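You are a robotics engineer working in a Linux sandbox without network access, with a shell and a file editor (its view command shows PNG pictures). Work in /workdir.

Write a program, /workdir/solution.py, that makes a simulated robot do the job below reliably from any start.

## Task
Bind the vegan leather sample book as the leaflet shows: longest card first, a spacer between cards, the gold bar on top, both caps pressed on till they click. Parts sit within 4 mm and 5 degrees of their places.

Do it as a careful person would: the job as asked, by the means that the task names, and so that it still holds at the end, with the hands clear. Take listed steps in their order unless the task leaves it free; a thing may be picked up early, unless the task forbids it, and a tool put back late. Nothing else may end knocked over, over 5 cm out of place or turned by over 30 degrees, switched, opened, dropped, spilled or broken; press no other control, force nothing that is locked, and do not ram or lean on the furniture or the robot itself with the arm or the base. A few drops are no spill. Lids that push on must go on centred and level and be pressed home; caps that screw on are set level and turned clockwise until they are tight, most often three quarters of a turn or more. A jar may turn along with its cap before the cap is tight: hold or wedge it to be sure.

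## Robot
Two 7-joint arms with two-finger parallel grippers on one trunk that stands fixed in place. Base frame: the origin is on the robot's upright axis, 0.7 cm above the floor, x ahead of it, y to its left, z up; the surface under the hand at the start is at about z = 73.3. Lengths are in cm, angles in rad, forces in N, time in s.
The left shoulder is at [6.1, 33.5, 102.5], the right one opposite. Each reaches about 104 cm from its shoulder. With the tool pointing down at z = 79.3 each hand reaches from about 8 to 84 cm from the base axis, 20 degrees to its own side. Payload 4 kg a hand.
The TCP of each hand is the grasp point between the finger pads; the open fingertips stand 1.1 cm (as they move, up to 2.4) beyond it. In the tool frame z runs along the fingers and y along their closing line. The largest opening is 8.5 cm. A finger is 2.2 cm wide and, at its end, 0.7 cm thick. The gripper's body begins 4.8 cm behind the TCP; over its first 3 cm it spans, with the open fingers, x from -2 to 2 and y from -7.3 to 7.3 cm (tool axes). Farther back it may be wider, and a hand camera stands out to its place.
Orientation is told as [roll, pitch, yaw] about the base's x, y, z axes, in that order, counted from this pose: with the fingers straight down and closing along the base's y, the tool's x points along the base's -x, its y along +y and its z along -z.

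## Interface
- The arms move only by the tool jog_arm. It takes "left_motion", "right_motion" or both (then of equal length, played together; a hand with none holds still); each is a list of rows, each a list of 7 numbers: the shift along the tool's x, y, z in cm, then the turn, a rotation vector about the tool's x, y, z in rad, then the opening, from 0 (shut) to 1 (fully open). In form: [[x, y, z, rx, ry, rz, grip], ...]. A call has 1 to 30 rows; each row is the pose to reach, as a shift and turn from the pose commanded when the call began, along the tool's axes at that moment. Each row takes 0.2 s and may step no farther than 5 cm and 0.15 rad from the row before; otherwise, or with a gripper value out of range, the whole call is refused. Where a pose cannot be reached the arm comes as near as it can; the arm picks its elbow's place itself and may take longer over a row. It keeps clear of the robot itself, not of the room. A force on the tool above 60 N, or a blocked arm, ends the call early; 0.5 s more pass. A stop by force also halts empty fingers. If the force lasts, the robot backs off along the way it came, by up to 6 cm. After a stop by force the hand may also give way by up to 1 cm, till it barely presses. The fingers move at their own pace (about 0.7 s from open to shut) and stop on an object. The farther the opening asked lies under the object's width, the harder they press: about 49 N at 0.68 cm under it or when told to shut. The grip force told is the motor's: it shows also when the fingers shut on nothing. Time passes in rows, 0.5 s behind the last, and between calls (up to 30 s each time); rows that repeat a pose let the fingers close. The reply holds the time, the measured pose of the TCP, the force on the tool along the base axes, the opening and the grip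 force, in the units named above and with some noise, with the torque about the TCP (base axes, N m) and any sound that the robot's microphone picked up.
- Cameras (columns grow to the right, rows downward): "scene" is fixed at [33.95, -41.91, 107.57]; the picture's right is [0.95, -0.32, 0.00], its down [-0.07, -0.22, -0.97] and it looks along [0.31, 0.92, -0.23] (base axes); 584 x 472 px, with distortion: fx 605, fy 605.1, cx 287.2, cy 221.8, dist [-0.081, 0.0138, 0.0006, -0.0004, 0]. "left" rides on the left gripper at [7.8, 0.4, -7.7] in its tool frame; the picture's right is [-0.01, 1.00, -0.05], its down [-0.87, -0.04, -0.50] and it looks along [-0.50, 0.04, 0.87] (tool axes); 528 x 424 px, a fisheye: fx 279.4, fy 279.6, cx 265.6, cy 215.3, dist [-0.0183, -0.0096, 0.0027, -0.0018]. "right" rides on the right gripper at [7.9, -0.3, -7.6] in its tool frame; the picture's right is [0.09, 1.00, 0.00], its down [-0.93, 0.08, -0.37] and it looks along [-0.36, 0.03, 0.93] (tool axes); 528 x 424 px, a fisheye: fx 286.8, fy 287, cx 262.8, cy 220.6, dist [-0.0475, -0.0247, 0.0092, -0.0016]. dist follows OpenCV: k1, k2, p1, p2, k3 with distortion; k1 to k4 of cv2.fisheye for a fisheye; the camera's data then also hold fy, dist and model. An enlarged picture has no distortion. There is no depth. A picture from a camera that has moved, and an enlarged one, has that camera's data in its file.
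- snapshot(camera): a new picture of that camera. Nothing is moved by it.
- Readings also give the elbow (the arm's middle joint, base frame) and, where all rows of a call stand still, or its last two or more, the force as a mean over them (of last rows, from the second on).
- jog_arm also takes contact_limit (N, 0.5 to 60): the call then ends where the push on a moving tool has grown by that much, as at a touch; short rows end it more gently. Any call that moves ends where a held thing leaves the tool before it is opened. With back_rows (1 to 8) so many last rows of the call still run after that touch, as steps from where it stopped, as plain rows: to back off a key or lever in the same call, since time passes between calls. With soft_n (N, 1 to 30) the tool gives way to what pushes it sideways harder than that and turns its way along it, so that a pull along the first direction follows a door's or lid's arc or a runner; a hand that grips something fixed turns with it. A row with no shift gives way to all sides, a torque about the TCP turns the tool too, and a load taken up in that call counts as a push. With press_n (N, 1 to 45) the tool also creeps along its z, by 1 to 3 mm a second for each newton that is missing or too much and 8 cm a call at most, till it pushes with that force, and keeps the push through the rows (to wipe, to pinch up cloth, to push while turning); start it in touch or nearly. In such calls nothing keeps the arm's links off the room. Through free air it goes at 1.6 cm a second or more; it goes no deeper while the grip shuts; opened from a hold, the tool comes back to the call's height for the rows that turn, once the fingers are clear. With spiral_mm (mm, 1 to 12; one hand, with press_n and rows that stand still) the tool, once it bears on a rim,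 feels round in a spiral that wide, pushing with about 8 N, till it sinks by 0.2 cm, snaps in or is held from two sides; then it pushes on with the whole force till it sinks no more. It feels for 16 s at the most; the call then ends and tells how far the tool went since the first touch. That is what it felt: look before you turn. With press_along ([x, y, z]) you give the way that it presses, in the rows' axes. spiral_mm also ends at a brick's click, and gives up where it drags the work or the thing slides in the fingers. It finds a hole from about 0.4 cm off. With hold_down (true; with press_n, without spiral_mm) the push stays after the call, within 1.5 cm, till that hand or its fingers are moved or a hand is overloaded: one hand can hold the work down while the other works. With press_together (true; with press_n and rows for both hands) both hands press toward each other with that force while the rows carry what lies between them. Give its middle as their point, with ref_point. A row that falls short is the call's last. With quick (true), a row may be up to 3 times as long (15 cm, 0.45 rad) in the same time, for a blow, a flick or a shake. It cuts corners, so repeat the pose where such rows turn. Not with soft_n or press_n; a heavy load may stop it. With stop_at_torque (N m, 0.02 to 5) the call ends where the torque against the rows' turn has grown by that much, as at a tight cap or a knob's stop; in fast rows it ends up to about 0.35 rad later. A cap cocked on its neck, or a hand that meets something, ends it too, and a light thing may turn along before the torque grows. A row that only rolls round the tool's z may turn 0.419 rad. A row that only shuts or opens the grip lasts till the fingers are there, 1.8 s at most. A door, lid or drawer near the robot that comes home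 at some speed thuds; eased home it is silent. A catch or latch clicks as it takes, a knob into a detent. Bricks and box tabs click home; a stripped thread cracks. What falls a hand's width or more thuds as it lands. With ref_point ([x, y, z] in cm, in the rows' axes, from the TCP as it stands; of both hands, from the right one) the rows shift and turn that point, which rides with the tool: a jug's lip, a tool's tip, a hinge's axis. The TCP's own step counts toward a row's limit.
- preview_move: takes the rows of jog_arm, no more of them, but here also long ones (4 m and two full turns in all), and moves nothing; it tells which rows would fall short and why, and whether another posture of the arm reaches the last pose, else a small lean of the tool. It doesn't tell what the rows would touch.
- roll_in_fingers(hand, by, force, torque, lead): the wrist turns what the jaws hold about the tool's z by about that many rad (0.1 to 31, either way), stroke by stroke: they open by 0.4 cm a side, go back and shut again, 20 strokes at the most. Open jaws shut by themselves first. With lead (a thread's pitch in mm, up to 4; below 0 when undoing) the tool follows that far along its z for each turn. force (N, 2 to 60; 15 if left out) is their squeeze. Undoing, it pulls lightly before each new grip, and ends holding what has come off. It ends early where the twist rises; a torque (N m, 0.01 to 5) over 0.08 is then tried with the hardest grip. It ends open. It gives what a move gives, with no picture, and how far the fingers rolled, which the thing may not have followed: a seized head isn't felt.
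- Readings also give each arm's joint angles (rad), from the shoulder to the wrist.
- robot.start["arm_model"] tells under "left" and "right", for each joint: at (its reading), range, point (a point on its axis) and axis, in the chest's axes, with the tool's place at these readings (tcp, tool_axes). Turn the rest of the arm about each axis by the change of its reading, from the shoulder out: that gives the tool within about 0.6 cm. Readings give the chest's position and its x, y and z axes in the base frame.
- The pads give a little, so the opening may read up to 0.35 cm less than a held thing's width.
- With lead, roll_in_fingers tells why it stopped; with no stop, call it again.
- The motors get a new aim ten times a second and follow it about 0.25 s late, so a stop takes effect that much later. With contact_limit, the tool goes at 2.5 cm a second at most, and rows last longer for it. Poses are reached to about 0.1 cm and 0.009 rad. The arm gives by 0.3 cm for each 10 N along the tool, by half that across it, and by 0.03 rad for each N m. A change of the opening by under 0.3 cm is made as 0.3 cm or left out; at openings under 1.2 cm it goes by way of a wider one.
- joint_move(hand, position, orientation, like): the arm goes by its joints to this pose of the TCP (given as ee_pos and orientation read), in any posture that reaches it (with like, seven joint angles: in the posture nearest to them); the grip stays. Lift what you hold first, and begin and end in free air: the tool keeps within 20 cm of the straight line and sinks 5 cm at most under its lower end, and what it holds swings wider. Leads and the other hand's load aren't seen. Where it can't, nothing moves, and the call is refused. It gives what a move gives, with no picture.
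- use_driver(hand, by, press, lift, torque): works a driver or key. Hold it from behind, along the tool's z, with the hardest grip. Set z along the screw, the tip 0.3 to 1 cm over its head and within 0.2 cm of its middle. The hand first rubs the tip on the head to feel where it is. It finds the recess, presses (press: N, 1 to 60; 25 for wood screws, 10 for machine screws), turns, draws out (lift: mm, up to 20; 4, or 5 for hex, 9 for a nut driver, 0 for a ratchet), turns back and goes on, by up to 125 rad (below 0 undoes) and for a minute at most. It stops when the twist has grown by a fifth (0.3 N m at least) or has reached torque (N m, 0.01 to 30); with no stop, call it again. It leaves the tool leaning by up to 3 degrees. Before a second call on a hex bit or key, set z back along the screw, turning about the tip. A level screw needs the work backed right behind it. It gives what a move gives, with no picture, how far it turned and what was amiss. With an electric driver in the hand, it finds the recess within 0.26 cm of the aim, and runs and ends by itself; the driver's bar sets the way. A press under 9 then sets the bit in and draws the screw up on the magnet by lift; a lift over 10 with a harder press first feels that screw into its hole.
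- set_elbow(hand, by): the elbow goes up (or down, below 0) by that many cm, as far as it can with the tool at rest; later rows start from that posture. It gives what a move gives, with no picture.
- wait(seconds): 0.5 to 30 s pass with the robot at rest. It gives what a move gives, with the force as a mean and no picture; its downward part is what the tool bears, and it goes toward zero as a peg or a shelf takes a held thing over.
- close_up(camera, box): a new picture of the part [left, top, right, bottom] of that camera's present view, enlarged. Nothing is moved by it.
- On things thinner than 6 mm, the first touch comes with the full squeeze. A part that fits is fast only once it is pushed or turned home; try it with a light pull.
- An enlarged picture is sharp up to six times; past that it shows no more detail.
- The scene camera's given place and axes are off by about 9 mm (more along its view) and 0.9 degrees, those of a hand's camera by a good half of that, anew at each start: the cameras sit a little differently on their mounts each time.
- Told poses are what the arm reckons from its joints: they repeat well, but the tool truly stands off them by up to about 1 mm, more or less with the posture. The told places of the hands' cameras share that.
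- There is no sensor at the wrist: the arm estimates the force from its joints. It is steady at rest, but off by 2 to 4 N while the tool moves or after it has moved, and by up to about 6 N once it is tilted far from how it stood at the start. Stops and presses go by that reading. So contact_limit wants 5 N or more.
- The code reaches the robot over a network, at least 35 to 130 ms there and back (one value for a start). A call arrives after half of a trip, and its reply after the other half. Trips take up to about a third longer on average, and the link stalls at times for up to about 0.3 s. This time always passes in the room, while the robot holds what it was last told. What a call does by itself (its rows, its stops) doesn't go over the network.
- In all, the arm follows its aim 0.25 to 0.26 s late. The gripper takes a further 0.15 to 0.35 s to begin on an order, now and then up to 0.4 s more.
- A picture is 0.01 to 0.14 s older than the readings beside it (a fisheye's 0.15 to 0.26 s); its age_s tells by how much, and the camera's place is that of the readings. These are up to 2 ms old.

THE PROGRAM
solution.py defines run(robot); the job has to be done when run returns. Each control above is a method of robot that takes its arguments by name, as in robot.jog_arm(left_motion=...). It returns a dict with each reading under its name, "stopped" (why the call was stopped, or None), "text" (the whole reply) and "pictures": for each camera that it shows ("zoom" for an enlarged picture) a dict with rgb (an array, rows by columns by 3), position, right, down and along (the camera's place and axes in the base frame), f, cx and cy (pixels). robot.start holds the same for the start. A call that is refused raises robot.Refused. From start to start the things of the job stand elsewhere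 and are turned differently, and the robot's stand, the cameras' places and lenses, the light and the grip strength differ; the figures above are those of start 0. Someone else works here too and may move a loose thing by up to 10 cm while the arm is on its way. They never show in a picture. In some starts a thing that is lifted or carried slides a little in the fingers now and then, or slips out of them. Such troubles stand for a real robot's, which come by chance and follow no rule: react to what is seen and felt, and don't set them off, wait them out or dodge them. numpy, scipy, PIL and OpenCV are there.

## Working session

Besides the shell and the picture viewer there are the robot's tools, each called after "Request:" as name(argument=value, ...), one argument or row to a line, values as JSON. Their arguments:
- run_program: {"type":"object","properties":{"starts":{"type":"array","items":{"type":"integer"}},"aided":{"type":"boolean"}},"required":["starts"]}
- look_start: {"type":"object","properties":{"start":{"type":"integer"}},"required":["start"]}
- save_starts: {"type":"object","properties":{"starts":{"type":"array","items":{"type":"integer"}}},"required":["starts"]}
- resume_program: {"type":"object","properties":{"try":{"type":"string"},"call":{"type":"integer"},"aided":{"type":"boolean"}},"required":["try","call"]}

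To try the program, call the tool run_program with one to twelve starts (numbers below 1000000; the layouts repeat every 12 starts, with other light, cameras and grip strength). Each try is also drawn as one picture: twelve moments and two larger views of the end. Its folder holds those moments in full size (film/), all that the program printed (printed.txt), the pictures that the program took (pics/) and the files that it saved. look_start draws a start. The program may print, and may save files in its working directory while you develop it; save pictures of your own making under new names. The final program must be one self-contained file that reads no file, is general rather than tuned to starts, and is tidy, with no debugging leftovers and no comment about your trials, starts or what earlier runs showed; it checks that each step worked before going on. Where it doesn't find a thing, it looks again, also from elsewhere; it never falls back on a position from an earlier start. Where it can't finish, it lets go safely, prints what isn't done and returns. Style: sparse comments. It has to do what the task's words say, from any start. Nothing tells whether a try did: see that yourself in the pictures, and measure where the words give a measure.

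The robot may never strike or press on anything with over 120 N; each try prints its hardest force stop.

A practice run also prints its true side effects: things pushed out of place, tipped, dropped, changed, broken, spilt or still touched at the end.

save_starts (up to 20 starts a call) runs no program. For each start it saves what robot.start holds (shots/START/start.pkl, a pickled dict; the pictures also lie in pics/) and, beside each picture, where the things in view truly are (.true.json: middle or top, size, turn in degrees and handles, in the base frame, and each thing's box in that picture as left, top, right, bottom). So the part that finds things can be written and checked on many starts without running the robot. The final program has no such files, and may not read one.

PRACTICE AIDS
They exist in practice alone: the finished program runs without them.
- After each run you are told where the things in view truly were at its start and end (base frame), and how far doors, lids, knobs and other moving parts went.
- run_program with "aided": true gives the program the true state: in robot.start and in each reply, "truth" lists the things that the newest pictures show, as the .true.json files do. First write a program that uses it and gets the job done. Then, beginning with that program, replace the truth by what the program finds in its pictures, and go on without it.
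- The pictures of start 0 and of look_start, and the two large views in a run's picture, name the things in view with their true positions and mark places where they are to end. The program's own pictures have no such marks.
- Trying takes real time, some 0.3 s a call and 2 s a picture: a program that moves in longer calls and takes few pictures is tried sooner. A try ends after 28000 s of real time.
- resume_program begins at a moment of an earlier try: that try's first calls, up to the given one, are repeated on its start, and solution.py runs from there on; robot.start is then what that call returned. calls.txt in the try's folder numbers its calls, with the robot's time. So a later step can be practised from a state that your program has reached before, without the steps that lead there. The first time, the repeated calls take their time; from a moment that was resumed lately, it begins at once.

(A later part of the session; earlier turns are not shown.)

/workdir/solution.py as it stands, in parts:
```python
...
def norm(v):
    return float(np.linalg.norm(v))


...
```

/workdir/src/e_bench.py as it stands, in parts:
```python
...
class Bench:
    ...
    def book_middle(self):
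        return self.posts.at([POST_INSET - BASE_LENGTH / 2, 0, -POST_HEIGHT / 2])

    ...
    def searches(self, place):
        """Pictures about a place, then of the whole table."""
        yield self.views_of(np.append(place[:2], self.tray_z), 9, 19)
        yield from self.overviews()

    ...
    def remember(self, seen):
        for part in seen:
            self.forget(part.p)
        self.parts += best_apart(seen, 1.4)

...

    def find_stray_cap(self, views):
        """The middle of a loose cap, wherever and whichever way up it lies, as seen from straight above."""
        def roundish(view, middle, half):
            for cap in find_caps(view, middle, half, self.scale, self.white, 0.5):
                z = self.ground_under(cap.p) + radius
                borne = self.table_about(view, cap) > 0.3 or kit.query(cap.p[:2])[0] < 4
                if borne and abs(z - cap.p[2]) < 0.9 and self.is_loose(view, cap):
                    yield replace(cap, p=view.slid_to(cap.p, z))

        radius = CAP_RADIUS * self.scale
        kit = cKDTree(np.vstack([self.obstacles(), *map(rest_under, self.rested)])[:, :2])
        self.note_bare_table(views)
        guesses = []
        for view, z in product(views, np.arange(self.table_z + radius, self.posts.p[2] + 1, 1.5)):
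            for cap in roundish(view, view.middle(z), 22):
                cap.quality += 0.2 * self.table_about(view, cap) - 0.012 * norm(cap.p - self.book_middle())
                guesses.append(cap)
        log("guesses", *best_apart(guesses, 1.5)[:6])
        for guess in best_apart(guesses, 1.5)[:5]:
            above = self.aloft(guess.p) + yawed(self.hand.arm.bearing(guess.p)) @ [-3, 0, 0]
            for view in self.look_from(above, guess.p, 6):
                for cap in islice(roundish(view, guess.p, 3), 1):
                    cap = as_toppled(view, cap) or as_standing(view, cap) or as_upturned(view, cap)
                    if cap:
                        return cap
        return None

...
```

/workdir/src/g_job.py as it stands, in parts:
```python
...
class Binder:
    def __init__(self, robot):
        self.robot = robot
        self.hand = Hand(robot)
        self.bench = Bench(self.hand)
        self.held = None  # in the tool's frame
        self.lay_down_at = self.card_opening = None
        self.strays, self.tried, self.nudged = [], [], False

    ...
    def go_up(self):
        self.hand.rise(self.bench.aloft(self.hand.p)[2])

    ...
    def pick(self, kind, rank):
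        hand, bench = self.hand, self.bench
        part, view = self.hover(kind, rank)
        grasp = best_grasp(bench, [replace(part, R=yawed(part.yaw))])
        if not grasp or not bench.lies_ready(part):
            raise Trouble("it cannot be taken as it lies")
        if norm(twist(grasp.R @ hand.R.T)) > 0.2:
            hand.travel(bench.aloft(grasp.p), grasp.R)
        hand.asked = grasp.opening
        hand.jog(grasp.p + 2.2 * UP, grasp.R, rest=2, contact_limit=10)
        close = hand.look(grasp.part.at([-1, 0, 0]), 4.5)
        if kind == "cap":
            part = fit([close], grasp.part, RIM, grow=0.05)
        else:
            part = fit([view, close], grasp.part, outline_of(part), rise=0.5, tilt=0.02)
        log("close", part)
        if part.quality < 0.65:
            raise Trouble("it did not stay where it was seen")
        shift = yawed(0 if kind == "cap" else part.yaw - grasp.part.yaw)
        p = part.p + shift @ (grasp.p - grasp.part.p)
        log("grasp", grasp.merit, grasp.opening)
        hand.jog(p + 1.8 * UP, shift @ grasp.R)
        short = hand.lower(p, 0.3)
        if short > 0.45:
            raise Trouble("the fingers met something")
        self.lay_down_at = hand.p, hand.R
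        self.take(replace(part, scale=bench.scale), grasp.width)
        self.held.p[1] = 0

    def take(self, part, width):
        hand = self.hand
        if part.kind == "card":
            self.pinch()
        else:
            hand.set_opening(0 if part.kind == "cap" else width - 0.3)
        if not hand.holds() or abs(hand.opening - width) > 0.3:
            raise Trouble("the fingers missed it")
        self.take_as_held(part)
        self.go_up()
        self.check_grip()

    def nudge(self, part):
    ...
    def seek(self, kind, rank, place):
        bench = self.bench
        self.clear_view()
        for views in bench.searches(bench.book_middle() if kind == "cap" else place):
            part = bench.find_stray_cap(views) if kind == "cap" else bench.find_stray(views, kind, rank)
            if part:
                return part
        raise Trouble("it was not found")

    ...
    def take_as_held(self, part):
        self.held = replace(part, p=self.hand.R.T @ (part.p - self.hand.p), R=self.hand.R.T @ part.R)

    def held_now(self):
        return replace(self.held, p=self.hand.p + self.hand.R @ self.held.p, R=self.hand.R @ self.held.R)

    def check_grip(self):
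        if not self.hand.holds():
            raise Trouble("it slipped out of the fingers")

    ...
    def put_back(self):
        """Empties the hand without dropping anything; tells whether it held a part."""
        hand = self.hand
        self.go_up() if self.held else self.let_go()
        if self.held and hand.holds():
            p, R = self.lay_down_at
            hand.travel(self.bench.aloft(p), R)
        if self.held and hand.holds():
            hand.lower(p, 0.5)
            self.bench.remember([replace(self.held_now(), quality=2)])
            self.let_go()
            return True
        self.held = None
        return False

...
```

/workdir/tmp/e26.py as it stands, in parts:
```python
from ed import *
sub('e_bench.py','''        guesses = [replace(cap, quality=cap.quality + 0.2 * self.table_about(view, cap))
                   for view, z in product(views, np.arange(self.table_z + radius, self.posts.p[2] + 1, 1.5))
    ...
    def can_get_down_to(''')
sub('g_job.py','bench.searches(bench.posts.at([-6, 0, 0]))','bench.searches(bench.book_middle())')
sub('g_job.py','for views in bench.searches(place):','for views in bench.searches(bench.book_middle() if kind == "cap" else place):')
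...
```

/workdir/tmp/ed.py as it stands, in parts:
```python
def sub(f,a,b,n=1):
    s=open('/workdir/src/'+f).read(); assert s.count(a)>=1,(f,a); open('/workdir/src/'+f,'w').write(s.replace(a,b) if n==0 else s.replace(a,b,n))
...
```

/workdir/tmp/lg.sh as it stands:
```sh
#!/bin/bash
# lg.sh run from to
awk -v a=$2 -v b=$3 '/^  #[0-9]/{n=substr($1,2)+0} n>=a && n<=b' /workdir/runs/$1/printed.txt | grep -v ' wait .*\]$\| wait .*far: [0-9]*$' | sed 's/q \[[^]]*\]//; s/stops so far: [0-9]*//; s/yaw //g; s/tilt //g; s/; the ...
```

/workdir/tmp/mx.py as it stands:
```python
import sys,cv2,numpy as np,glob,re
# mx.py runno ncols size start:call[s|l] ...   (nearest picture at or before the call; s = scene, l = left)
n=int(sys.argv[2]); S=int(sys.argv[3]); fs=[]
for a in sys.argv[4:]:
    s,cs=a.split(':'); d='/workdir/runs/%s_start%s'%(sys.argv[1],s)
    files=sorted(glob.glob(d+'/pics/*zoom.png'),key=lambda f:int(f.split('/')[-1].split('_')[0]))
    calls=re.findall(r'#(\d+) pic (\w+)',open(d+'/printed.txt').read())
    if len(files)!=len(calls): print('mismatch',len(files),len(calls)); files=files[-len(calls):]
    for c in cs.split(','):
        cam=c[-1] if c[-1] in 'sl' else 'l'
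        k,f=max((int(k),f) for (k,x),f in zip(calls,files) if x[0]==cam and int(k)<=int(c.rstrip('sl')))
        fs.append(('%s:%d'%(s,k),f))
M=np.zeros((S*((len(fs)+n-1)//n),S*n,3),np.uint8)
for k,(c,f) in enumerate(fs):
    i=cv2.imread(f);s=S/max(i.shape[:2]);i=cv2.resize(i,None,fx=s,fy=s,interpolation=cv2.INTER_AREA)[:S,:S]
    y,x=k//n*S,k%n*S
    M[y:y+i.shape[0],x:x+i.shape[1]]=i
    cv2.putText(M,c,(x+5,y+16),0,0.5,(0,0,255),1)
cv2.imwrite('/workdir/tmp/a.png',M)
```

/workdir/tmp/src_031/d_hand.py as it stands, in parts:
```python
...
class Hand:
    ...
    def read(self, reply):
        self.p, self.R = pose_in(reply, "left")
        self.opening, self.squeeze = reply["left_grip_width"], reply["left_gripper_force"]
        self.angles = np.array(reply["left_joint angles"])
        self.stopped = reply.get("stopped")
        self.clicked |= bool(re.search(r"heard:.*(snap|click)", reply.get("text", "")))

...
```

```bash
cd /workdir && tmp/lg.sh 041_start149 566 578 260 | grep -v 'pic '; tmp/lg.sh 041_start149 722 726 160; echo; tmp/lg.sh 041_start152 459 496 150 | grep -v 'pic \|^tips\|joint_move'; python3 tmp/mx.py 041 3 480 152:469,472,475
```

```text
 #566 jog_arm [46.73, 42.44, 78.14] F [2.1, -0.2, 2.4] w 2.6 0.0 
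 #567 jog_arm [46.79, 42.48, 76.28] F [0.4, 0.0, 1.6] w 2.6 0.0 
 #568 jog_arm [46.79, 42.48, 76.28] F [0.2, -0.1, 1.6] w 1.56 83.0 
 #569 jog_arm [46.78, 42.49, 84.93] F [2.5, -0.2, -1.0] w 1.56 82.8 
 #570 joint_move [50.35, 42.36, 84.93] F [0.8, 0.4, 0.0] w 1.56 82.2 
 #571 joint_move REFUSED it found no way there; nothing moved
 #572 jog_arm [54.01, 42.23, 84.94] F [0.7, 0.3, 0.8] w 1.56 82.5 
 #573 joint_move REFUSED it found no way there; nothing moved
 #574 jog_arm [57.59, 42.06, 84.9] F [1.4, -1.8, -1.1] w 1.56 82.6 
 #575 joint_move REFUSED it found no way there; nothing moved
 #576 jog_arm [61.18, 41.95, 84.96] F [1.7, -0.4, 2.1] w 1.56 82.9 
 #577 joint_move [64.76, 41.82, 84.98] F [0.4, -0.2, 0.0] w 1.56 82.6 
 #578 joint_move [68.39, 41.64, 84.84] F [0.5, -1.2, 0.9] w 1.56 82.8 
 #722 jog_arm [46.39, 43.23, 75.74] F [1.4, -2.3, 3.8] w 1.56 82.6 
 #723 jog_arm [46.34, 43.14, 85.81] F [0.2, -1.6, -0.2] w 1.56 83.0 
 #724 joint_move REFUSED it found no way there; nothing moved
 #725 jog_arm [48.82, 44.26, 85.84] F [0.9, -2.3, -0.4] w 1.56 82.9 
 #726 joint_move [51.45, 45.41, 85.85] F [-0.2, -1.2, 0.1] w 1.56 83.0 

 #459 jog_arm [57.48, 42.7, 80.55] F [0.4, 0.9, -0.2] w 6.24 0.0 
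close <bar [57.5 42.67 77.2 ] -68.3 -0.2 1.0 s0.956 q0.95>
grasp 5.600 6.353
 #462 jog_arm [57.5, 42.69, 80.23] F [-0.2, 1.6, -0.6] w 6.24 0.0 
 #463 jog_arm [57.5, 42.65, 78.51] F [-0.2, 1.3, -0.6] w 6.24 0.1 
 #464 jog_arm [57.49, 42.65, 78.52] F [0.0, 1.4, 0.0] w 5.36 18.6 
 #465 jog_arm [57.49, 42.65, 85.69] F [0.7, 1.3, 0.4] w 5.36 24.4 
posts now <posts [71.79 43.97 82.04] -85.9 0.0 0.0 s0.956 q1.00>
held <bar [71.22 51.96 84.29] -85.8 0.1 0.0 s0.956 q0.95> <bar [71.27 51.74 84.28] -85.7 0.2 -0.0 s0.956 q0.75>
 #470 jog_arm [71.74, 44.2, 84.37] F [1.5, 1.7, -1.4] w 5.36 24.8 
held <bar [71.81 44. 83.04] -85.7 0.2 -0.0 s0.956 q0.75> <bar [71.83 44.05 83. ] -86.3 0.3 -0.3 s0.956 q0.80>
 #473 jog_arm [71.74, 44.24, 84.37] F [1.2, 1.6, -1.1] w 5.36 25.1 stopped in row 4 : the force on the tool changed by as much as was asked
AGAIN entry 1.196
 #476 jog_arm [71.74, 44.23, 85.65] F [0.8, 1.2, -1.3] w 5.36 24.4 
posts now <posts [71.8 43.94 82.04] -85.8 0.0 0.0 s0.956 q1.00>
held <bar [71.24 51.78 84.33] -85.7 0.2 -0.0 s0.956 q0.75> <bar [71.22 51.79 84.32] -86.1 0.2 -0.1 s0.956 q0.77>
 #480 jog_arm [71.75, 44.13, 84.33] F [0.3, 1.6, 1.8] w 5.36 24.4 
held <bar [71.8 43.96 82.99] -85.6 0.2 -0.0 s0.956 q0.77> <bar [71.81 44. 82.95] -85.9 0.3 -0.3 s0.956 q0.78>
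 #483 jog_arm [71.74, 44.21, 84.33] F [0.7, 0.8, -0.2] w 5.36 24.6 stopped in row 5 : the force on the tool changed by as much as was asked
AGAIN entry 1.142
 #486 jog_arm [71.74, 44.16, 85.61] F [-0.5, 1.7, -0.2] w 5.36 24.8 
posts now <posts [71.79 43.88 82.04] -85.7 0.0 0.0 s0.956 q1.00>
held <bar [71.29 51.71 84.32] -85.6 0.2 -0.0 s0.956 q0.77> <bar [71.26 51.76 84.31] -85.7 0.2 -0.0 s0.956 q0.79>
 #490 jog_arm [71.88, 44.0, 84.4] F [0.6, 0.9, -0.9] w 5.36 24.7 
 #491 jog_arm [71.82, 44.11, 83.27] F [0.7, -0.6, -0.5] w 5.36 24.3 
held <bar [71.83 43.92 81.9 ] -85.8 0.1 -0.1 s0.956 q0.79> <bar [71.84 43.9 81.9 ] -85.8 0.1 -0.1 s0.956 q0.78>
 #494 jog_arm [71.82, 44.11, 83.01] F [-0.1, -0.2, 2.0] w 5.36 24.4 
 #495 jog_arm [71.8, 44.12, 82.96] F [1.1, 0.3, 0.4] w 6.28 0.1 
 #496 jog_arm [71.79, 44.13, 85.66] F [0.2, 1.1, -1.0] w 6.28 0.1 
```

View /workdir/tmp/a.png

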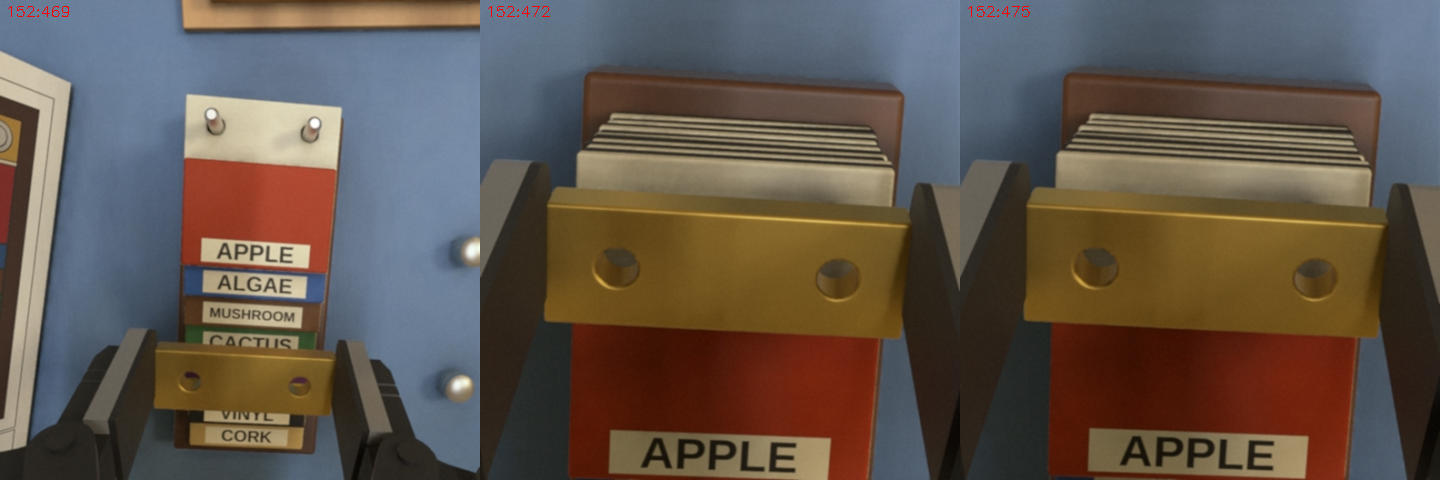

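```bash
cd /workdir/tmp && cat > e.py <<'EOF'
from ed import *
sub('g_job.py','self.lay_down_at = self.card_opening = None','self.lay_down_at = self.left_at = self.card_opening = None')
sub('g_job.py','''        self.take_as_held(part)
        self.go_up()
        self.check_grip()''','''        self.take_as_held(part)
        self.left_at = None
        self.go_up()
        self.check_grip()''')
sub('g_job.py','''        for views in bench.searches(bench.book_middle() if kind == "cap" else place):
            part = bench.find_stray_cap(views) if kind''','''        if kind == "cap":
            place = bench.book_middle() if self.left_at is None else self.left_at
        for views in bench.searches(place):
            part = bench.find_stray_cap(views, place) if kind''')
sub('g_job.py','''            self.bench.remember([replace(self.held_now(), quality=2)])
''','''            self.bench.remember([replace(self.held_now(), quality=2)])
            self.left_at = hand.p
''')
sub('e_bench.py','def find_stray_cap(self, views):','def find_stray_cap(self, views, near):')
sub('e_bench.py','norm(cap.p - self.book_middle())','norm(cap.p - near)')
EOF
python3 e.py; cd ..; ./build.sh; grep -n '^DROPS' solution.py
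```

```text
1734:DROPS = 1
```

Request:
run_program(
  starts=[149,155,157,158],
)

```text
start 149: the program ran to its end; ended at 888 s after 618 calls; force stops 0; side effects: none; picture: runs/042_start149/film.png
truly, at the start (base frame, cm): sample book base middle [75.2, 43.6, 77.5], turned -86.0 degrees; cork sample card middle [71.0, 72.6, 75.6], turned -86.0 degrees; spacer strip middle [53.3, 52.5, 75.4], turned 177.0 degrees; vinyl sample card middle [74.3, 30.0, 75.6], turned -94.0 degrees; spacer strip middle [53.9, 47.6, 75.4], turned -17.0 degrees; pineapple sample card middle [74.3, 21.2, 75.6], turned -94.0 degrees; spacer strip middle [54.3, 43.1, 75.4], turned 179.0 degrees; grape sample card middle [73.7, 64.1, 75.6], turned -86.0 degrees; spacer strip middle [54.9, 38.4, 75.4], turned -175.0 degrees; cactus sample card middle [57.9, 31.2, 75.7], turned -94.0 degrees; spacer strip middle [60.9, 53.2, 75.4], turned -159.0 degrees; mushroom sample card middle [56.0, 71.6, 75.6], turned -86.0 degrees; spacer strip middle [61.0, 48.8, 75.4], turned 1.0 degrees; algae sample card middle [58.6, 22.4, 75.6], turned -94.0 degrees; spacer strip middle [61.8, 43.8, 75.4], turned -177.0 degrees; apple sample card middle [57.9, 63.0, 75.6], turned -86.0 degrees
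truly, at the end (base frame, cm): sample book base middle [75.2, 43.5, 77.5], turned -86.0 degrees; cork sample card middle [75.2, 43.5, 75.7], turned -86.0 degrees; spacer strip middle [82.1, 44.0, 77.6], turned 94.0 degrees; vinyl sample card middle [75.8, 43.5, 76.3], turned -86.0 degrees; spacer strip middle [82.0, 44.0, 75.9], turned 94.0 degrees; pineapple sample card middle [76.5, 43.5, 76.9], turned -86.0 degrees; spacer strip middle [82.1, 43.9, 78.2], turned -87.0 degrees; grape sample card middle [77.2, 43.6, 77.4], turned -86.0 degrees; spacer strip middle [82.1, 43.9, 78.8], turned -86.0 degrees; cactus sample card middle [77.8, 43.7, 78.0], turned -86.0 degrees; spacer strip middle [82.0, 44.0, 77.0], turned -86.0 degrees; mushroom sample card middle [78.5, 43.7, 78.6], turned -86.0 degrees; spacer strip middle [82.1, 43.9, 76.4], turned -86.0 degrees; algae sample card middle [79.3, 43.8, 79.2], turned -86.0 degrees; spacer strip middle [82.1, 44.0, 79.3], turned 94.0 degrees; apple sample card middle [79.9, 43.8, 79.7], turned -86.0 degrees

start 155: the program ran to its end; ended at 1014 s after 717 calls; force stops 0; side effects: none; picture: runs/042_start155/film.png
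truly, at the start (base frame, cm): sample book base middle [70.0, 46.5, 78.0], turned -101.0 degrees; cork sample card middle [64.7, 73.6, 76.6], turned -96.0 degrees; spacer strip middle [45.8, 53.8, 76.3], turned 11.0 degrees; vinyl sample card middle [68.6, 31.7, 76.6], turned -87.0 degrees; spacer strip middle [46.9, 49.1, 76.3], turned 14.0 degrees; pineapple sample card middle [69.6, 22.3, 76.6], turned -87.0 degrees; spacer strip middle [48.1, 43.6, 76.3], turned -157.0 degrees; grape sample card middle [65.5, 64.0, 76.6], turned -96.0 degrees; spacer strip middle [48.3, 38.3, 76.3], turned 20.0 degrees; cactus sample card middle [53.9, 31.0, 76.6], turned -87.0 degrees; spacer strip middle [53.1, 54.9, 76.3], turned -10.0 degrees; mushroom sample card middle [51.3, 75.1, 76.6], turned -96.0 degrees; spacer strip middle [53.8, 50.1, 76.3], turned 32.0 degrees; algae sample card middle [55.5, 21.7, 76.6], turned -87.0 degrees; spacer strip middle [55.6, 44.9, 76.3], turned 35.0 degrees; apple sample card middle [51.5, 65.6, 76.6], turned -96.0 degrees
truly, at the end (base frame, cm): sample book base middle [69.9, 47.0, 78.0], turned -97.0 degrees; cork sample card middle [69.9, 47.0, 76.4], turned -98.0 degrees; spacer strip middle [76.0, 46.3, 79.1], turned 83.0 degrees; vinyl sample card middle [70.5, 47.0, 76.9], turned -98.0 degrees; spacer strip middle [75.9, 46.3, 78.6], turned 82.0 degrees; pineapple sample card middle [71.1, 47.0, 77.5], turned -98.0 degrees; spacer strip middle [75.9, 46.3, 77.6], turned -98.0 degrees; grape sample card middle [71.6, 46.9, 78.0], turned -98.0 degrees; spacer strip middle [76.0, 46.3, 78.1], turned 82.0 degrees; cactus sample card middle [72.2, 46.8, 78.5], turned -98.0 degrees; spacer strip middle [76.0, 46.3, 79.7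], turned -98.0 degrees; mushroom sample card middle [72.9, 46.7, 79.0], turned -98.0 degrees; spacer strip middle [75.9, 46.3, 77.1], turned 82.0 degrees; algae sample card middle [73.5, 46.6, 79.5], turned -97.0 degrees; spacer strip middle [75.9, 46.3, 76.6], turned 82.0 degrees; apple sample card middle [74.1, 46.5, 80.0], turned -98.0 degrees

start 157: the program ran to its end; ended at 1069 s after 712 calls; force stops 0; side effects: none; picture: runs/042_start157/film.png
truly, at the start (base frame, cm): sample book base middle [76.3, 41.0, 78.1], turned -83.0 degrees; cork sample card middle [71.2, 65.7, 76.6], turned -89.0 degrees; spacer strip middle [54.2, 48.8, 76.5], turned -16.0 degrees; vinyl sample card middle [69.9, 22.0, 76.6], turned -103.0 degrees; spacer strip middle [52.6, 43.6, 76.5], turned -20.0 degrees; pineapple sample card middle [68.4, 13.1, 76.6], turned -103.0 degrees; spacer strip middle [51.0, 39.2, 76.5], turned -34.0 degrees; grape sample card middle [73.3, 56.7, 76.6], turned -89.0 degrees; spacer strip middle [49.6, 34.9, 76.5], turned -2.0 degrees; cactus sample card middle [55.6, 25.3, 76.6], turned -103.0 degrees; spacer strip middle [61.2, 46.4, 76.5], turned 147.0 degrees; mushroom sample card middle [57.8, 65.4, 76.6], turned -89.0 degrees; spacer strip middle [59.5, 42.1, 76.5], turned -14.0 degrees; algae sample card middle [54.8, 16.3, 76.6], turned -103.0 degrees; spacer strip middle [57.6, 36.9, 76.5], turned 172.0 degrees; apple sample card middle [59.2, 56.4, 76.6], turned -89.0 degrees
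truly, at the end (base frame, cm): sample book base middle [76.4, 41.1, 78.1], turned -83.0 degrees; cork sample card middle [76.3, 41.1, 76.6], turned -83.0 degrees; spacer strip middle [82.4, 41.8, 77.2], turned -84.0 degrees; vinyl sample card middle [76.9, 41.1, 77.1], turned -83.0 degrees; spacer strip middle [82.5, 41.8, 78.7], turned -83.0 degrees; pineapple sample card middle [77.5, 41.2, 77.6], turned -83.0 degrees; spacer strip middle [82.4, 41.8, 79.8], turned -83.0 degrees; grape sample card middle [78.1, 41.3, 78.1], turned -83.0 degrees; spacer strip middle [82.4, 41.8, 77.7], turned -83.0 degrees; cactus sample card middle [78.7, 41.3, 78.6], turned -83.0 degrees; spacer strip middle [82.5, 41.8, 76.7], turned 97.0 degrees; mushroom sample card middle [79.4, 41.4, 79.1], turned -83.0 degrees; spacer strip middle [82.5, 41.8, 78.2], turned -83.0 degrees; algae sample card middle [79.9, 41.5, 79.6], turned -83.0 degrees; spacer strip middle [82.4, 41.8, 79.3], turned 97.0 degrees; apple sample card middle [80.5, 41.6, 80.1], turned -83.0 degrees

start 158: the program ran to its end; ended at 870 s after 603 calls; force stops 0; side effects: none; picture: runs/042_start158/film.png
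truly, at the start (base frame, cm): sample book base middle [71.7, 49.5, 77.4], turned -109.0 degrees; cork sample card middle [67.7, 73.0, 75.6], turned -93.0 degrees; spacer strip middle [48.5, 55.5, 75.3], turned -153.0 degrees; vinyl sample card middle [68.8, 31.6, 75.6], turned -84.0 degrees; spacer strip middle [48.6, 49.8, 75.3], turned 164.0 degrees; pineapple sample card middle [70.4, 22.3, 75.6], turned -84.0 degrees; spacer strip middle [48.3, 45.0, 75.3], turned 175.0 degrees; grape sample card middle [69.3, 63.5, 75.6], turned -93.0 degrees; spacer strip middle [48.0, 39.3, 75.3], turned 179.0 degrees; cactus sample card middle [52.1, 29.9, 75.6], turned -84.0 degrees; spacer strip middle [56.2, 55.5, 75.3], turned 171.0 degrees; mushroom sample card middle [52.4, 73.7, 75.6], turned -93.0 degrees; spacer strip middle [56.4, 50.1, 75.3], turned 5.0 degrees; algae sample card middle [54.4, 20.7, 75.6], turned -84.0 degrees; spacer strip middle [56.3, 44.2, 75.3], turned 174.0 degrees; apple sample card middle [53.3, 64.3, 75.6], turned -93.0 degrees
truly, at the end (base frame, cm): sample book base middle [71.8, 49.5, 77.4], turned -109.0 degrees; cork sample card middle [71.7, 49.6, 75.7], turned -109.0 degrees; spacer strip middle [78.1, 47.4, 75.8], turned -108.0 degrees; vinyl sample card middle [72.3, 49.3, 76.2], turned -109.0 degrees; spacer strip middle [78.1, 47.4, 78.6], turned -109.0 degrees; pineapple sample card middle [72.9, 49.2, 76.8], turned -108.0 degrees; spacer strip middle [78.1, 47.4, 76.9], turned -108.0 degrees; grape sample card middle [73.6, 48.9, 77.3], turned -109.0 degrees; spacer strip middle [78.1, 47.4, 77.5], turned -108.0 degrees; cactus sample card middle [74.2, 48.7, 77.9], turned -109.0 degrees; spacer strip middle [78.2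, 47.4, 78.1], turned -109.0 degrees; mushroom sample card middle [74.9, 48.5, 78.4], turned -109.0 degrees; spacer strip middle [78.1, 47.3, 79.2], turned 72.0 degrees; algae sample card middle [75.4, 48.3, 79.0], turned -109.0 degrees; spacer strip middle [78.1, 47.3, 76.4], turned -109.0 degrees; apple sample card middle [76.1, 48.1, 79.6], turned -109.0 degrees
```

```bash
cd /workdir && r=$(ls runs | tail -1); echo $r; python3 tmp/ev.py ${r:0:3} 900
```

```text
042_start158
149 618 |cap8 525:DROP0.2 536:CAP 566:notfound 576:TOP 577:r5.4 DONE
155 717 |cap8 491:notstay 506:CAP 520:DROP0.6 533:TOP 534:r4.3 541:slip 555:TOP 556:r4.4 575:NT 603:notfound 655:TOP 656:r5.4 688:AGAIN cap False 694:AGAIN cap False 700:AGAIN cap False DONE
157 712 |spacer1 153:AGAIN over |cap8 529:DROP1.0 539:CAP 563:notfound 573:TOP 574:r4.4 593:notstay 605:TOP 606:r5.4 628:NT 628:notfound 638:TOP 639:r4.4 658:notstay 670:TOP 671:r5.4 DONE
158 603 |cap8 527:DROP0.7 537:CAP 567:notfound 577:CAP DONE
```

```bash
cd /workdir && grep '^cal\|^posts now\|^posts <' runs/042_start155/printed.txt | sed 's/tilt [^s]*//g; s/posts now <posts//' | cut -c1-130; tmp/lg.sh 042_start155 676 712 150 | grep -v 'pic \|^tips\|joint_move'; python3 tmp/mx.py 042 3 480 155:595,686,704
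```

```text
cal [-0.001 -0.024 -0.016  0.616  0.326  0.815] 0.930 [7, 7, 7, 7, 7, 6] 7
posts <base [75.77 45.6  81.53] yaw -10.6 s0.930 q0.99> <posts [75.77 45.28 81.42] yaw -10.4 s0.930 q0.77> 74.536
 [75.83 45.34 81.42] yaw -10.5 s0.930 q0.90>
 [75.85 45.33 81.42] yaw -10.3 s0.930 q0.94>
 [75.84 45.46 81.42] yaw -10.0 s0.930 q0.94>
 [75.91 45.47 81.42] yaw -9.8 s0.930 q0.90>
 [75.9  45.56 81.42] yaw -9.4 s0.930 q0.96>
 [75.92 45.55 81.42] yaw -9.3 s0.930 q0.90>
 [75.93 45.62 81.42] yaw -8.9 s0.930 q1.00>
 [75.94 45.64 81.42] yaw -8.9 s0.930 q0.94>
 [75.96 45.7  81.42] yaw -8.5 s0.930 q1.00>
 [75.99 45.77 81.42] yaw -8.4 s0.930 q0.96>
 [75.98 45.84 81.42] yaw -8.1 s0.930 q1.00>
 [76.   45.88 81.42] yaw -7.9 s0.930 q1.00>
 [75.99 45.94 81.42] yaw -7.6 s0.930 q1.00>
 [76.02 45.94 81.42] yaw -7.5 s0.930 q1.00>
 [76.02 46.04 81.42] yaw -7.2 s0.930 q0.98>
 [76.01 46.02 81.42] yaw -7.2 s0.930 q1.00>
 [75.98 46.13 81.42] yaw -6.9 s0.930 q1.00>
 [75.94 46.22 81.42] yaw -6.9 s0.930 q1.00>
 [75.93 46.24 81.42] yaw -6.9 s0.930 q1.00>
 [75.93 46.23 81.42] yaw -6.9 s0.930 q1.00>
 [75.95 46.22 81.42] yaw -6.9 s0.930 q1.00>
seen <cap [58.54 56.96 75.65] 0.4 0.0 0.0 s0.930 q0.97>
 #677 jog_arm [57.91, 56.73, 79.59] F [0.8, -0.7, -2.2] w 2.4 0.1 
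close <cap [58.55 56.93 75.65] 24.0 0.0 -0.0 s0.929 q1.00>
grasp 5.600 2.394
 #680 jog_arm [58.03, 56.67, 79.14] F [0.7, -1.0, -2.3] w 2.4 0.1 
 #681 jog_arm [57.98, 56.62, 77.3] F [0.4, -0.1, -2.0] w 2.4 0.0 
 #682 jog_arm [57.97, 56.62, 77.3] F [0.4, -0.1, -1.9] w 1.36 54.3 
 #683 jog_arm [57.95, 56.65, 85.96] F [0.2, -1.4, -1.4] w 1.36 53.9 
posts now <posts [75.94 46.22 81.42] -6.9 -0.0 -0.0 s0.930 q1.00>
held <cap [69.89 46.69 84.3 ] 10.2 0.2 -0.1 s0.930 q1.00> <cap [69.95 46.49 84.3 ] 8.7 0.2 -0.1 s0.931 q0.78>
 #687 jog_arm [75.45, 47.9, 84.47] F [0.0, -1.3, -1.9] w 1.36 53.4 
 #688 jog_arm [75.52, 47.89, 84.23] F [-0.6, -1.0, 3.7] w 1.36 54.0 
AGAIN cap False
 #689 jog_arm [75.48, 47.85, 85.93] F [-0.2, -1.5, -2.2] w 1.36 53.3 
posts now <posts [75.93 46.24 81.42] -6.9 -0.0 0.0 s0.930 q1.00>
held <cap [69.89 46.66 84.29] 10.3 -0.1 0.1 s0.930 q0.78> <cap [70.79 46.87 84.29] 10.6 -0.1 0.1 s0.926 q0.61>
 #693 jog_arm [75.36, 47.91, 84.54] F [0.1, 0.0, -2.1] w 1.36 54.0 
 #694 jog_arm [75.5, 47.95, 84.24] F [-1.6, -0.4, 3.8] w 1.36 53.8 
AGAIN cap False
 #695 jog_arm [75.51, 47.96, 85.94] F [0.8, -0.2, -1.3] w 1.36 53.9 
posts now <posts [75.93 46.23 81.42] -6.9 -0.0 0.0 s0.930 q1.00>
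held <cap [69.87 46.79 84.32] 10.3 -0.0 -0.0 s0.930 q0.78> <cap [69.89 46.75 84.32] 15.8 -0.0 -0.0 s0.936 q0.59>
 #699 jog_arm [75.39, 47.96, 84.47] F [-0.1, -0.9, -1.7] w 1.36 53.3 
 #700 jog_arm [75.49, 48.04, 84.22] F [-0.2, -0.8, 3.5] w 1.36 53.6 
AGAIN cap False
 #701 jog_arm [75.39, 48.04, 85.91] F [-0.1, -0.3, -1.5] w 1.36 53.5 
posts now <posts [75.95 46.22 81.42] -6.9 -0.0 0.0 s0.930 q1.00>
held <cap [69.93 46.53 84.22] 10.3 -0.0 -0.0 s0.930 q0.78> <cap [70.81 46.76 84.22] 7.3 -0.0 -0.0 s0.929 q0.67>
 #705 jog_arm [75.45, 47.76, 84.42] F [0.4, -1.0, -1.3] w 1.36 53.3 
 #706 jog_arm [75.47, 47.72, 83.64] F [0.5, -1.3, -0.8] w 1.36 54.2 
 #707 jog_arm [75.52, 47.73, 83.6] F [-0.1, -1.1, -0.3] w 1.36 53.9 stopped in row 5 : the force on the tool changed by as much as was asked
 #708 jog_arm [75.48, 47.75, 83.6] F [0.2, -0.7, 0.9] w 1.36 53.8 
 #710 jog_arm [75.47, 47.73, 83.6] F [0.1, -0.5, 1.2] w 1.36 54.1 
 #712 jog_arm [75.43, 47.74, 83.51] F [0.4, -0.6, -0.1] w 1.36 53.5 heard: snap
```

View /workdir/tmp/a.png

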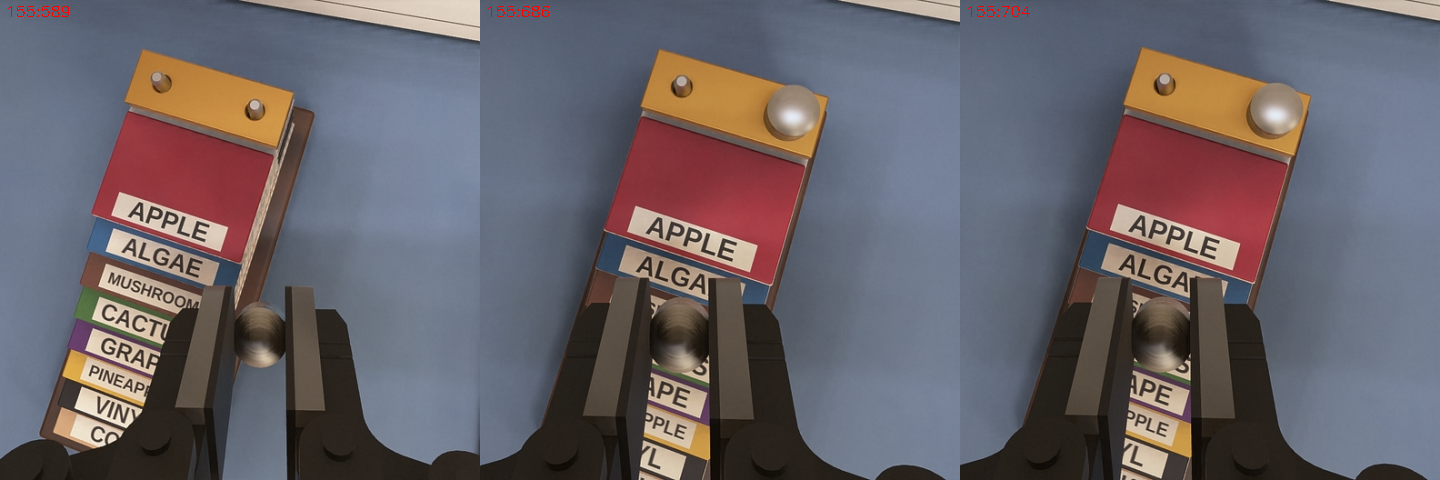

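```bash
cd /workdir && tmp/lg.sh 042_start155 86 104 150 | grep -v 'pic '; cat > tmp/t2.py <<'EOF'
import glob,re,numpy as np
np.set_printoptions(suppress=True,precision=2,linewidth=200,floatmode='fixed',sign=' ')
P=lambda l:[(np.array(v.split(),float),np.radians(float(y)),float(q)) for v,y,q in re.findall(r'\[([^\]]*)\] yaw (\S+).*? q([\d.]+)',l)]
loc=lambda d,y:np.array([d[0]*np.cos(y)+d[1]*np.sin(y),-d[0]*np.sin(y)+d[1]*np.cos(y)])
for d in sorted(glob.glob('/workdir/runs/03[18]_*')+glob.glob('/workdir/runs/04[12]_*')):
    L=open(d+'/printed.txt').read().splitlines(); first=False; H={'spacer':[],'cap':[],'card':[],'bar':[]}; D={k:[] for k in H}; last=None;cur=None
    for l in L:
        if l.startswith('====='): prev,cur=cur,l.split()[1]; first=True
        elif l.startswith('posts now') and first:
            p=P(l)[0]
            if last: D[prev].append(loc(p[0]-last[0],p[1]))
            last=p
        elif l.startswith('held') and first:
            a,b=P(l); first=False; H[cur].append([*loc(b[0]-a[0],a[1]),b[2]])
    print(d[-12:-9],d[-3:],'held sp',np.median(H['spacer'],0)[:2],'card',np.median(H['card'],0)[:2],'cap',np.ravel(H['cap']),'drift sp',np.median(D['spacer'],0),'card',np.median(D['card'],0))
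EOF
python3 tmp/t2.py
```

```text
 #86 jog_arm [55.18, 45.08, 78.13] F [-0.7, 0.8, 0.5] w 6.12 0.1 
 #87 jog_arm [55.19, 45.09, 78.14] F [-0.7, 0.8, 0.4] w 5.24 16.2 
 #88 jog_arm [55.21, 45.07, 85.06] F [-0.9, 0.1, -0.6] w 5.24 15.9 
 #89 joint_move [62.03, 45.85, 84.99] F [-1.3, 0.8, 0.2] w 5.24 15.7 
 #90 joint_move [68.89, 46.6, 84.96] F [-1.2, -0.4, -0.5] w 5.24 15.7 
tips <posts [75.86 45.32 81.42] -10.5 0.0 0.0 s0.930 q0.95>
posts now <posts [75.85 45.33 81.42] -10.3 0.0 -0.0 s0.930 q0.94>
held <spacer [69.25 46.54 83.31] -10.6 -0.1 0.2 s0.930 q0.87> <spacer [69.23 46.36 83.25] -10.3 -0.5 0.4 s0.930 q0.99>
 #93 jog_arm [75.47, 45.52, 83.65] F [-0.5, -1.0, -1.2] w 5.24 15.5 
held <spacer [75.81 45.31 81.96] -10.4 -0.1 -0.0 s0.930 q0.99> <spacer [75.83 45.33 81.97] -10.2 -0.5 0.0 s0.930 q1.00>
 #96 jog_arm [75.48, 45.54, 82.54] F [-1.0, -1.3, -1.2] w 5.24 15.4 
held <spacer [75.85 45.3 80.83] -10.4 -0.1 -0.0 s0.930 q0.99> <spacer [75.86 45.3 80.84] -10.2 -0.6 0.3 s0.930 q0.96>
tips <posts [75.87 45.23 81.42] -8.3 0.0 0.0 s0.930 q0.65>
 #99 jog_arm [75.51, 45.6, 78.79] F [-1.5, -0.3, -1.0] w 5.24 16.0 
 #100 jog_arm [75.51, 45.61, 78.78] F [-1.5, -0.2, -0.9] w 6.16 0.1 
 #101 jog_arm [75.53, 45.63, 84.98] F [-1.0, -0.9, -0.8] w 6.16 0.0 
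placed <spacer [75.85 45.33 76.72] -10.3 0.0 -0.0 s0.930 q0.87> <spacer [75.88 45.4 76.7 ] -10.3 0.0 0.1 s0.930 q0.80> spacer
===== card 1
 #104 joint_move [72.06, 38.79, 85.06] F [-0.9, 0.4, -0.9] w 6.16 0.0 
031 125 held sp [-0.02 -0.01] card [ 0.00 -0.02] cap [ 0.03 -0.01  0.88  0.00  0.00  0.81] drift sp [-0.01 -0.00] card [-0.00  0.00]
031 126 held sp [-0.04  0.05] card [ 0.02  0.06] cap [ 0.09 -0.12  0.47  0.02  0.08  0.78] drift sp [ 0.02 -0.02] card [ 0.01  0.01]
031 127 held sp [-0.01  0.01] card [ 0.02  0.00] cap [ 0.01  0.02  0.97  0.00  0.03  0.94] drift sp [ 0.00  0.00] card [-0.00 -0.01]
031 128 held sp [ 0.01 -0.02] card [ 0.02 -0.01] cap [ 0.01 -0.04  0.97  0.03 -0.01  1.00] drift sp [ 0.01 -0.00] card [ 0.00  0.00]
031 129 held sp [-0.02  0.01] card [-0.01 -0.01] cap [-0.03  0.02  0.94  0.03 -0.02  0.97] drift sp [ 0.00 -0.01] card [ 0.01  0.01]
031 130 held sp [ 0.01 -0.04] card [ 0.03 -0.04] cap [-0.01 -0.05  0.97  0.04 -0.06  0.85] drift sp [ 0.03  0.01] card [ 0.00 -0.01]
031 131 held sp [-0.00  0.03] card [ 0.01  0.05] cap [-0.01  0.04  0.97  0.06  0.03  0.91] drift sp [ 0.02 -0.00] card [-0.02  0.00]
031 132 held sp [-0.01  0.01] card [ 0.00  0.01] cap [ 0.02 -0.01  0.91  0.01  0.01  0.82] drift sp [ 0.02 -0.01] card [-0.00  0.00]
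031 133 held sp [-0.01  0.02] card [-0.01  0.03] cap [ 0.03 -0.00  1.00  0.00  0.01  0.84] drift sp [ 0.06 -0.01] card [ 0.01  0.00]
031 134 held sp [-0.01  0.04] card [ 0.01  0.04] cap [-0.03  0.02  1.00 -0.03  0.02  0.97] drift sp [-0.01  0.02] card [ 0.01 -0.01]
031 135 held sp [-0.01  0.04] card [ 0.02  0.03] cap [ 0.02  0.02  0.94 -0.02  0.01  0.72] drift sp [ 0.01 -0.01] card [-0.00  0.00]
031 136 held sp [ 0.06  0.00] card [ 0.03 -0.00] cap [-0.01  0.00  1.00  0.00  0.00  0.91] drift sp [ 0.01 -0.01] card [ 0.00  0.01]
038 139 held sp [-0.02  0.03] card [-0.01  0.03] cap [] drift sp [-0.00 -0.03] card [-0.00  0.00]
038 140 held sp [ 0.01 -0.04] card [-0.00 -0.06] cap [-0.01 -0.04  0.97 -0.00 -0.07  0.92] drift sp [ 0.01  0.07] card [ 0.01  0.01]
038 211 held sp [-0.01  0.00] card [-0.00 -0.01] cap [-0.02  0.04  1.00 -0.01  0.03  1.00] drift sp [-0.00 -0.01] card [ 0.01  0.01]
038 212 held sp [-0.00 -0.01] card [-0.00 -0.01] cap [ 0.01  0.03  1.00  0.01  0.04  1.00] drift sp [ 0.01  0.00] card [-0.01  0.01]
038 223 held sp [-0.03 -0.04] card [ 0.04 -0.04] cap [-0.00 -0.05  1.00  0.03 -0.05  1.00] drift sp [ 0.01  0.03] card [-0.01 -0.00]
038 224 held sp [-0.03 -0.01] card [ 0.01 -0.01] cap [ 0.03 -0.00  0.97  0.01 -0.01  1.00] drift sp [ 0.01 -0.00] card [-0.00  0.00]
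041 149 held sp [ 0.00 -0.02] card [ 0.01 -0.02] cap [-0.00 -0.01  0.90 -0.05 -0.03  0.88] drift sp [ 0.01 -0.01] card [-0.01  0.00]
041 150 held sp [-0.04  0.01] card [ 0.02  0.01] cap [-0.03  0.04  0.88  0.05 -0.01  1.00] drift sp [ 0.02  0.01] card [-0.01 -0.00]
041 151 held sp [ 0.01  0.02] card [ 0.02  0.00] cap [ 0.02  0.02  1.00  0.00  0.01  0.97] drift sp [-0.02 -0.01] card [ 0.02  0.00]
041 152 held sp [-0.01  0.05] card [ 0.02  0.05] cap [ 0.02  0.04  1.00 -0.02  0.04  0.94] drift sp [ 0.01 -0.00] card [-0.01 -0.00]
041 155 held sp [-0.00 -0.16] card [ 0.02 -0.20] cap [ 0.02 -0.18  0.82  0.04 -0.19  0.71] drift sp [-0.03  0.06] card [ 0.01  0.01]
041 156 held sp [ 0.01 -0.03] card [ 0.01 -0.03] cap [-0.01 -0.06  0.91  0.02 -0.05  0.91] drift sp [-0.01 -0.01] card [ 0.01  0.01]
042 149 held sp [ 0.02 -0.02] card [ 0.02 -0.02] cap [ 0.00 -0.05  0.87  0.01 -0.10  0.50] drift sp [ 0.01 -0.00] card [ 0.01  0.01]
042 155 held sp [ 0.01 -0.18] card [ 0.03 -0.20] cap [ 0.01 -0.17  0.82  0.02 -0.21  0.78] drift sp [-0.02  0.07] card [ 0.02  0.01]
042 157 held sp [-0.02  0.02] card [ 0.01  0.01] cap [ 0.00  0.02  0.97 -0.01 -0.02  0.89] drift sp [ 0.01 -0.01] card [ 0.00  0.02]
042 158 held sp [-0.00  0.00] card [ 0.01 -0.02] cap [ 0.02  0.01  1.00 -0.00 -0.02  0.88] drift sp [ 0.00 -0.01] card [-0.00  0.01]
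```

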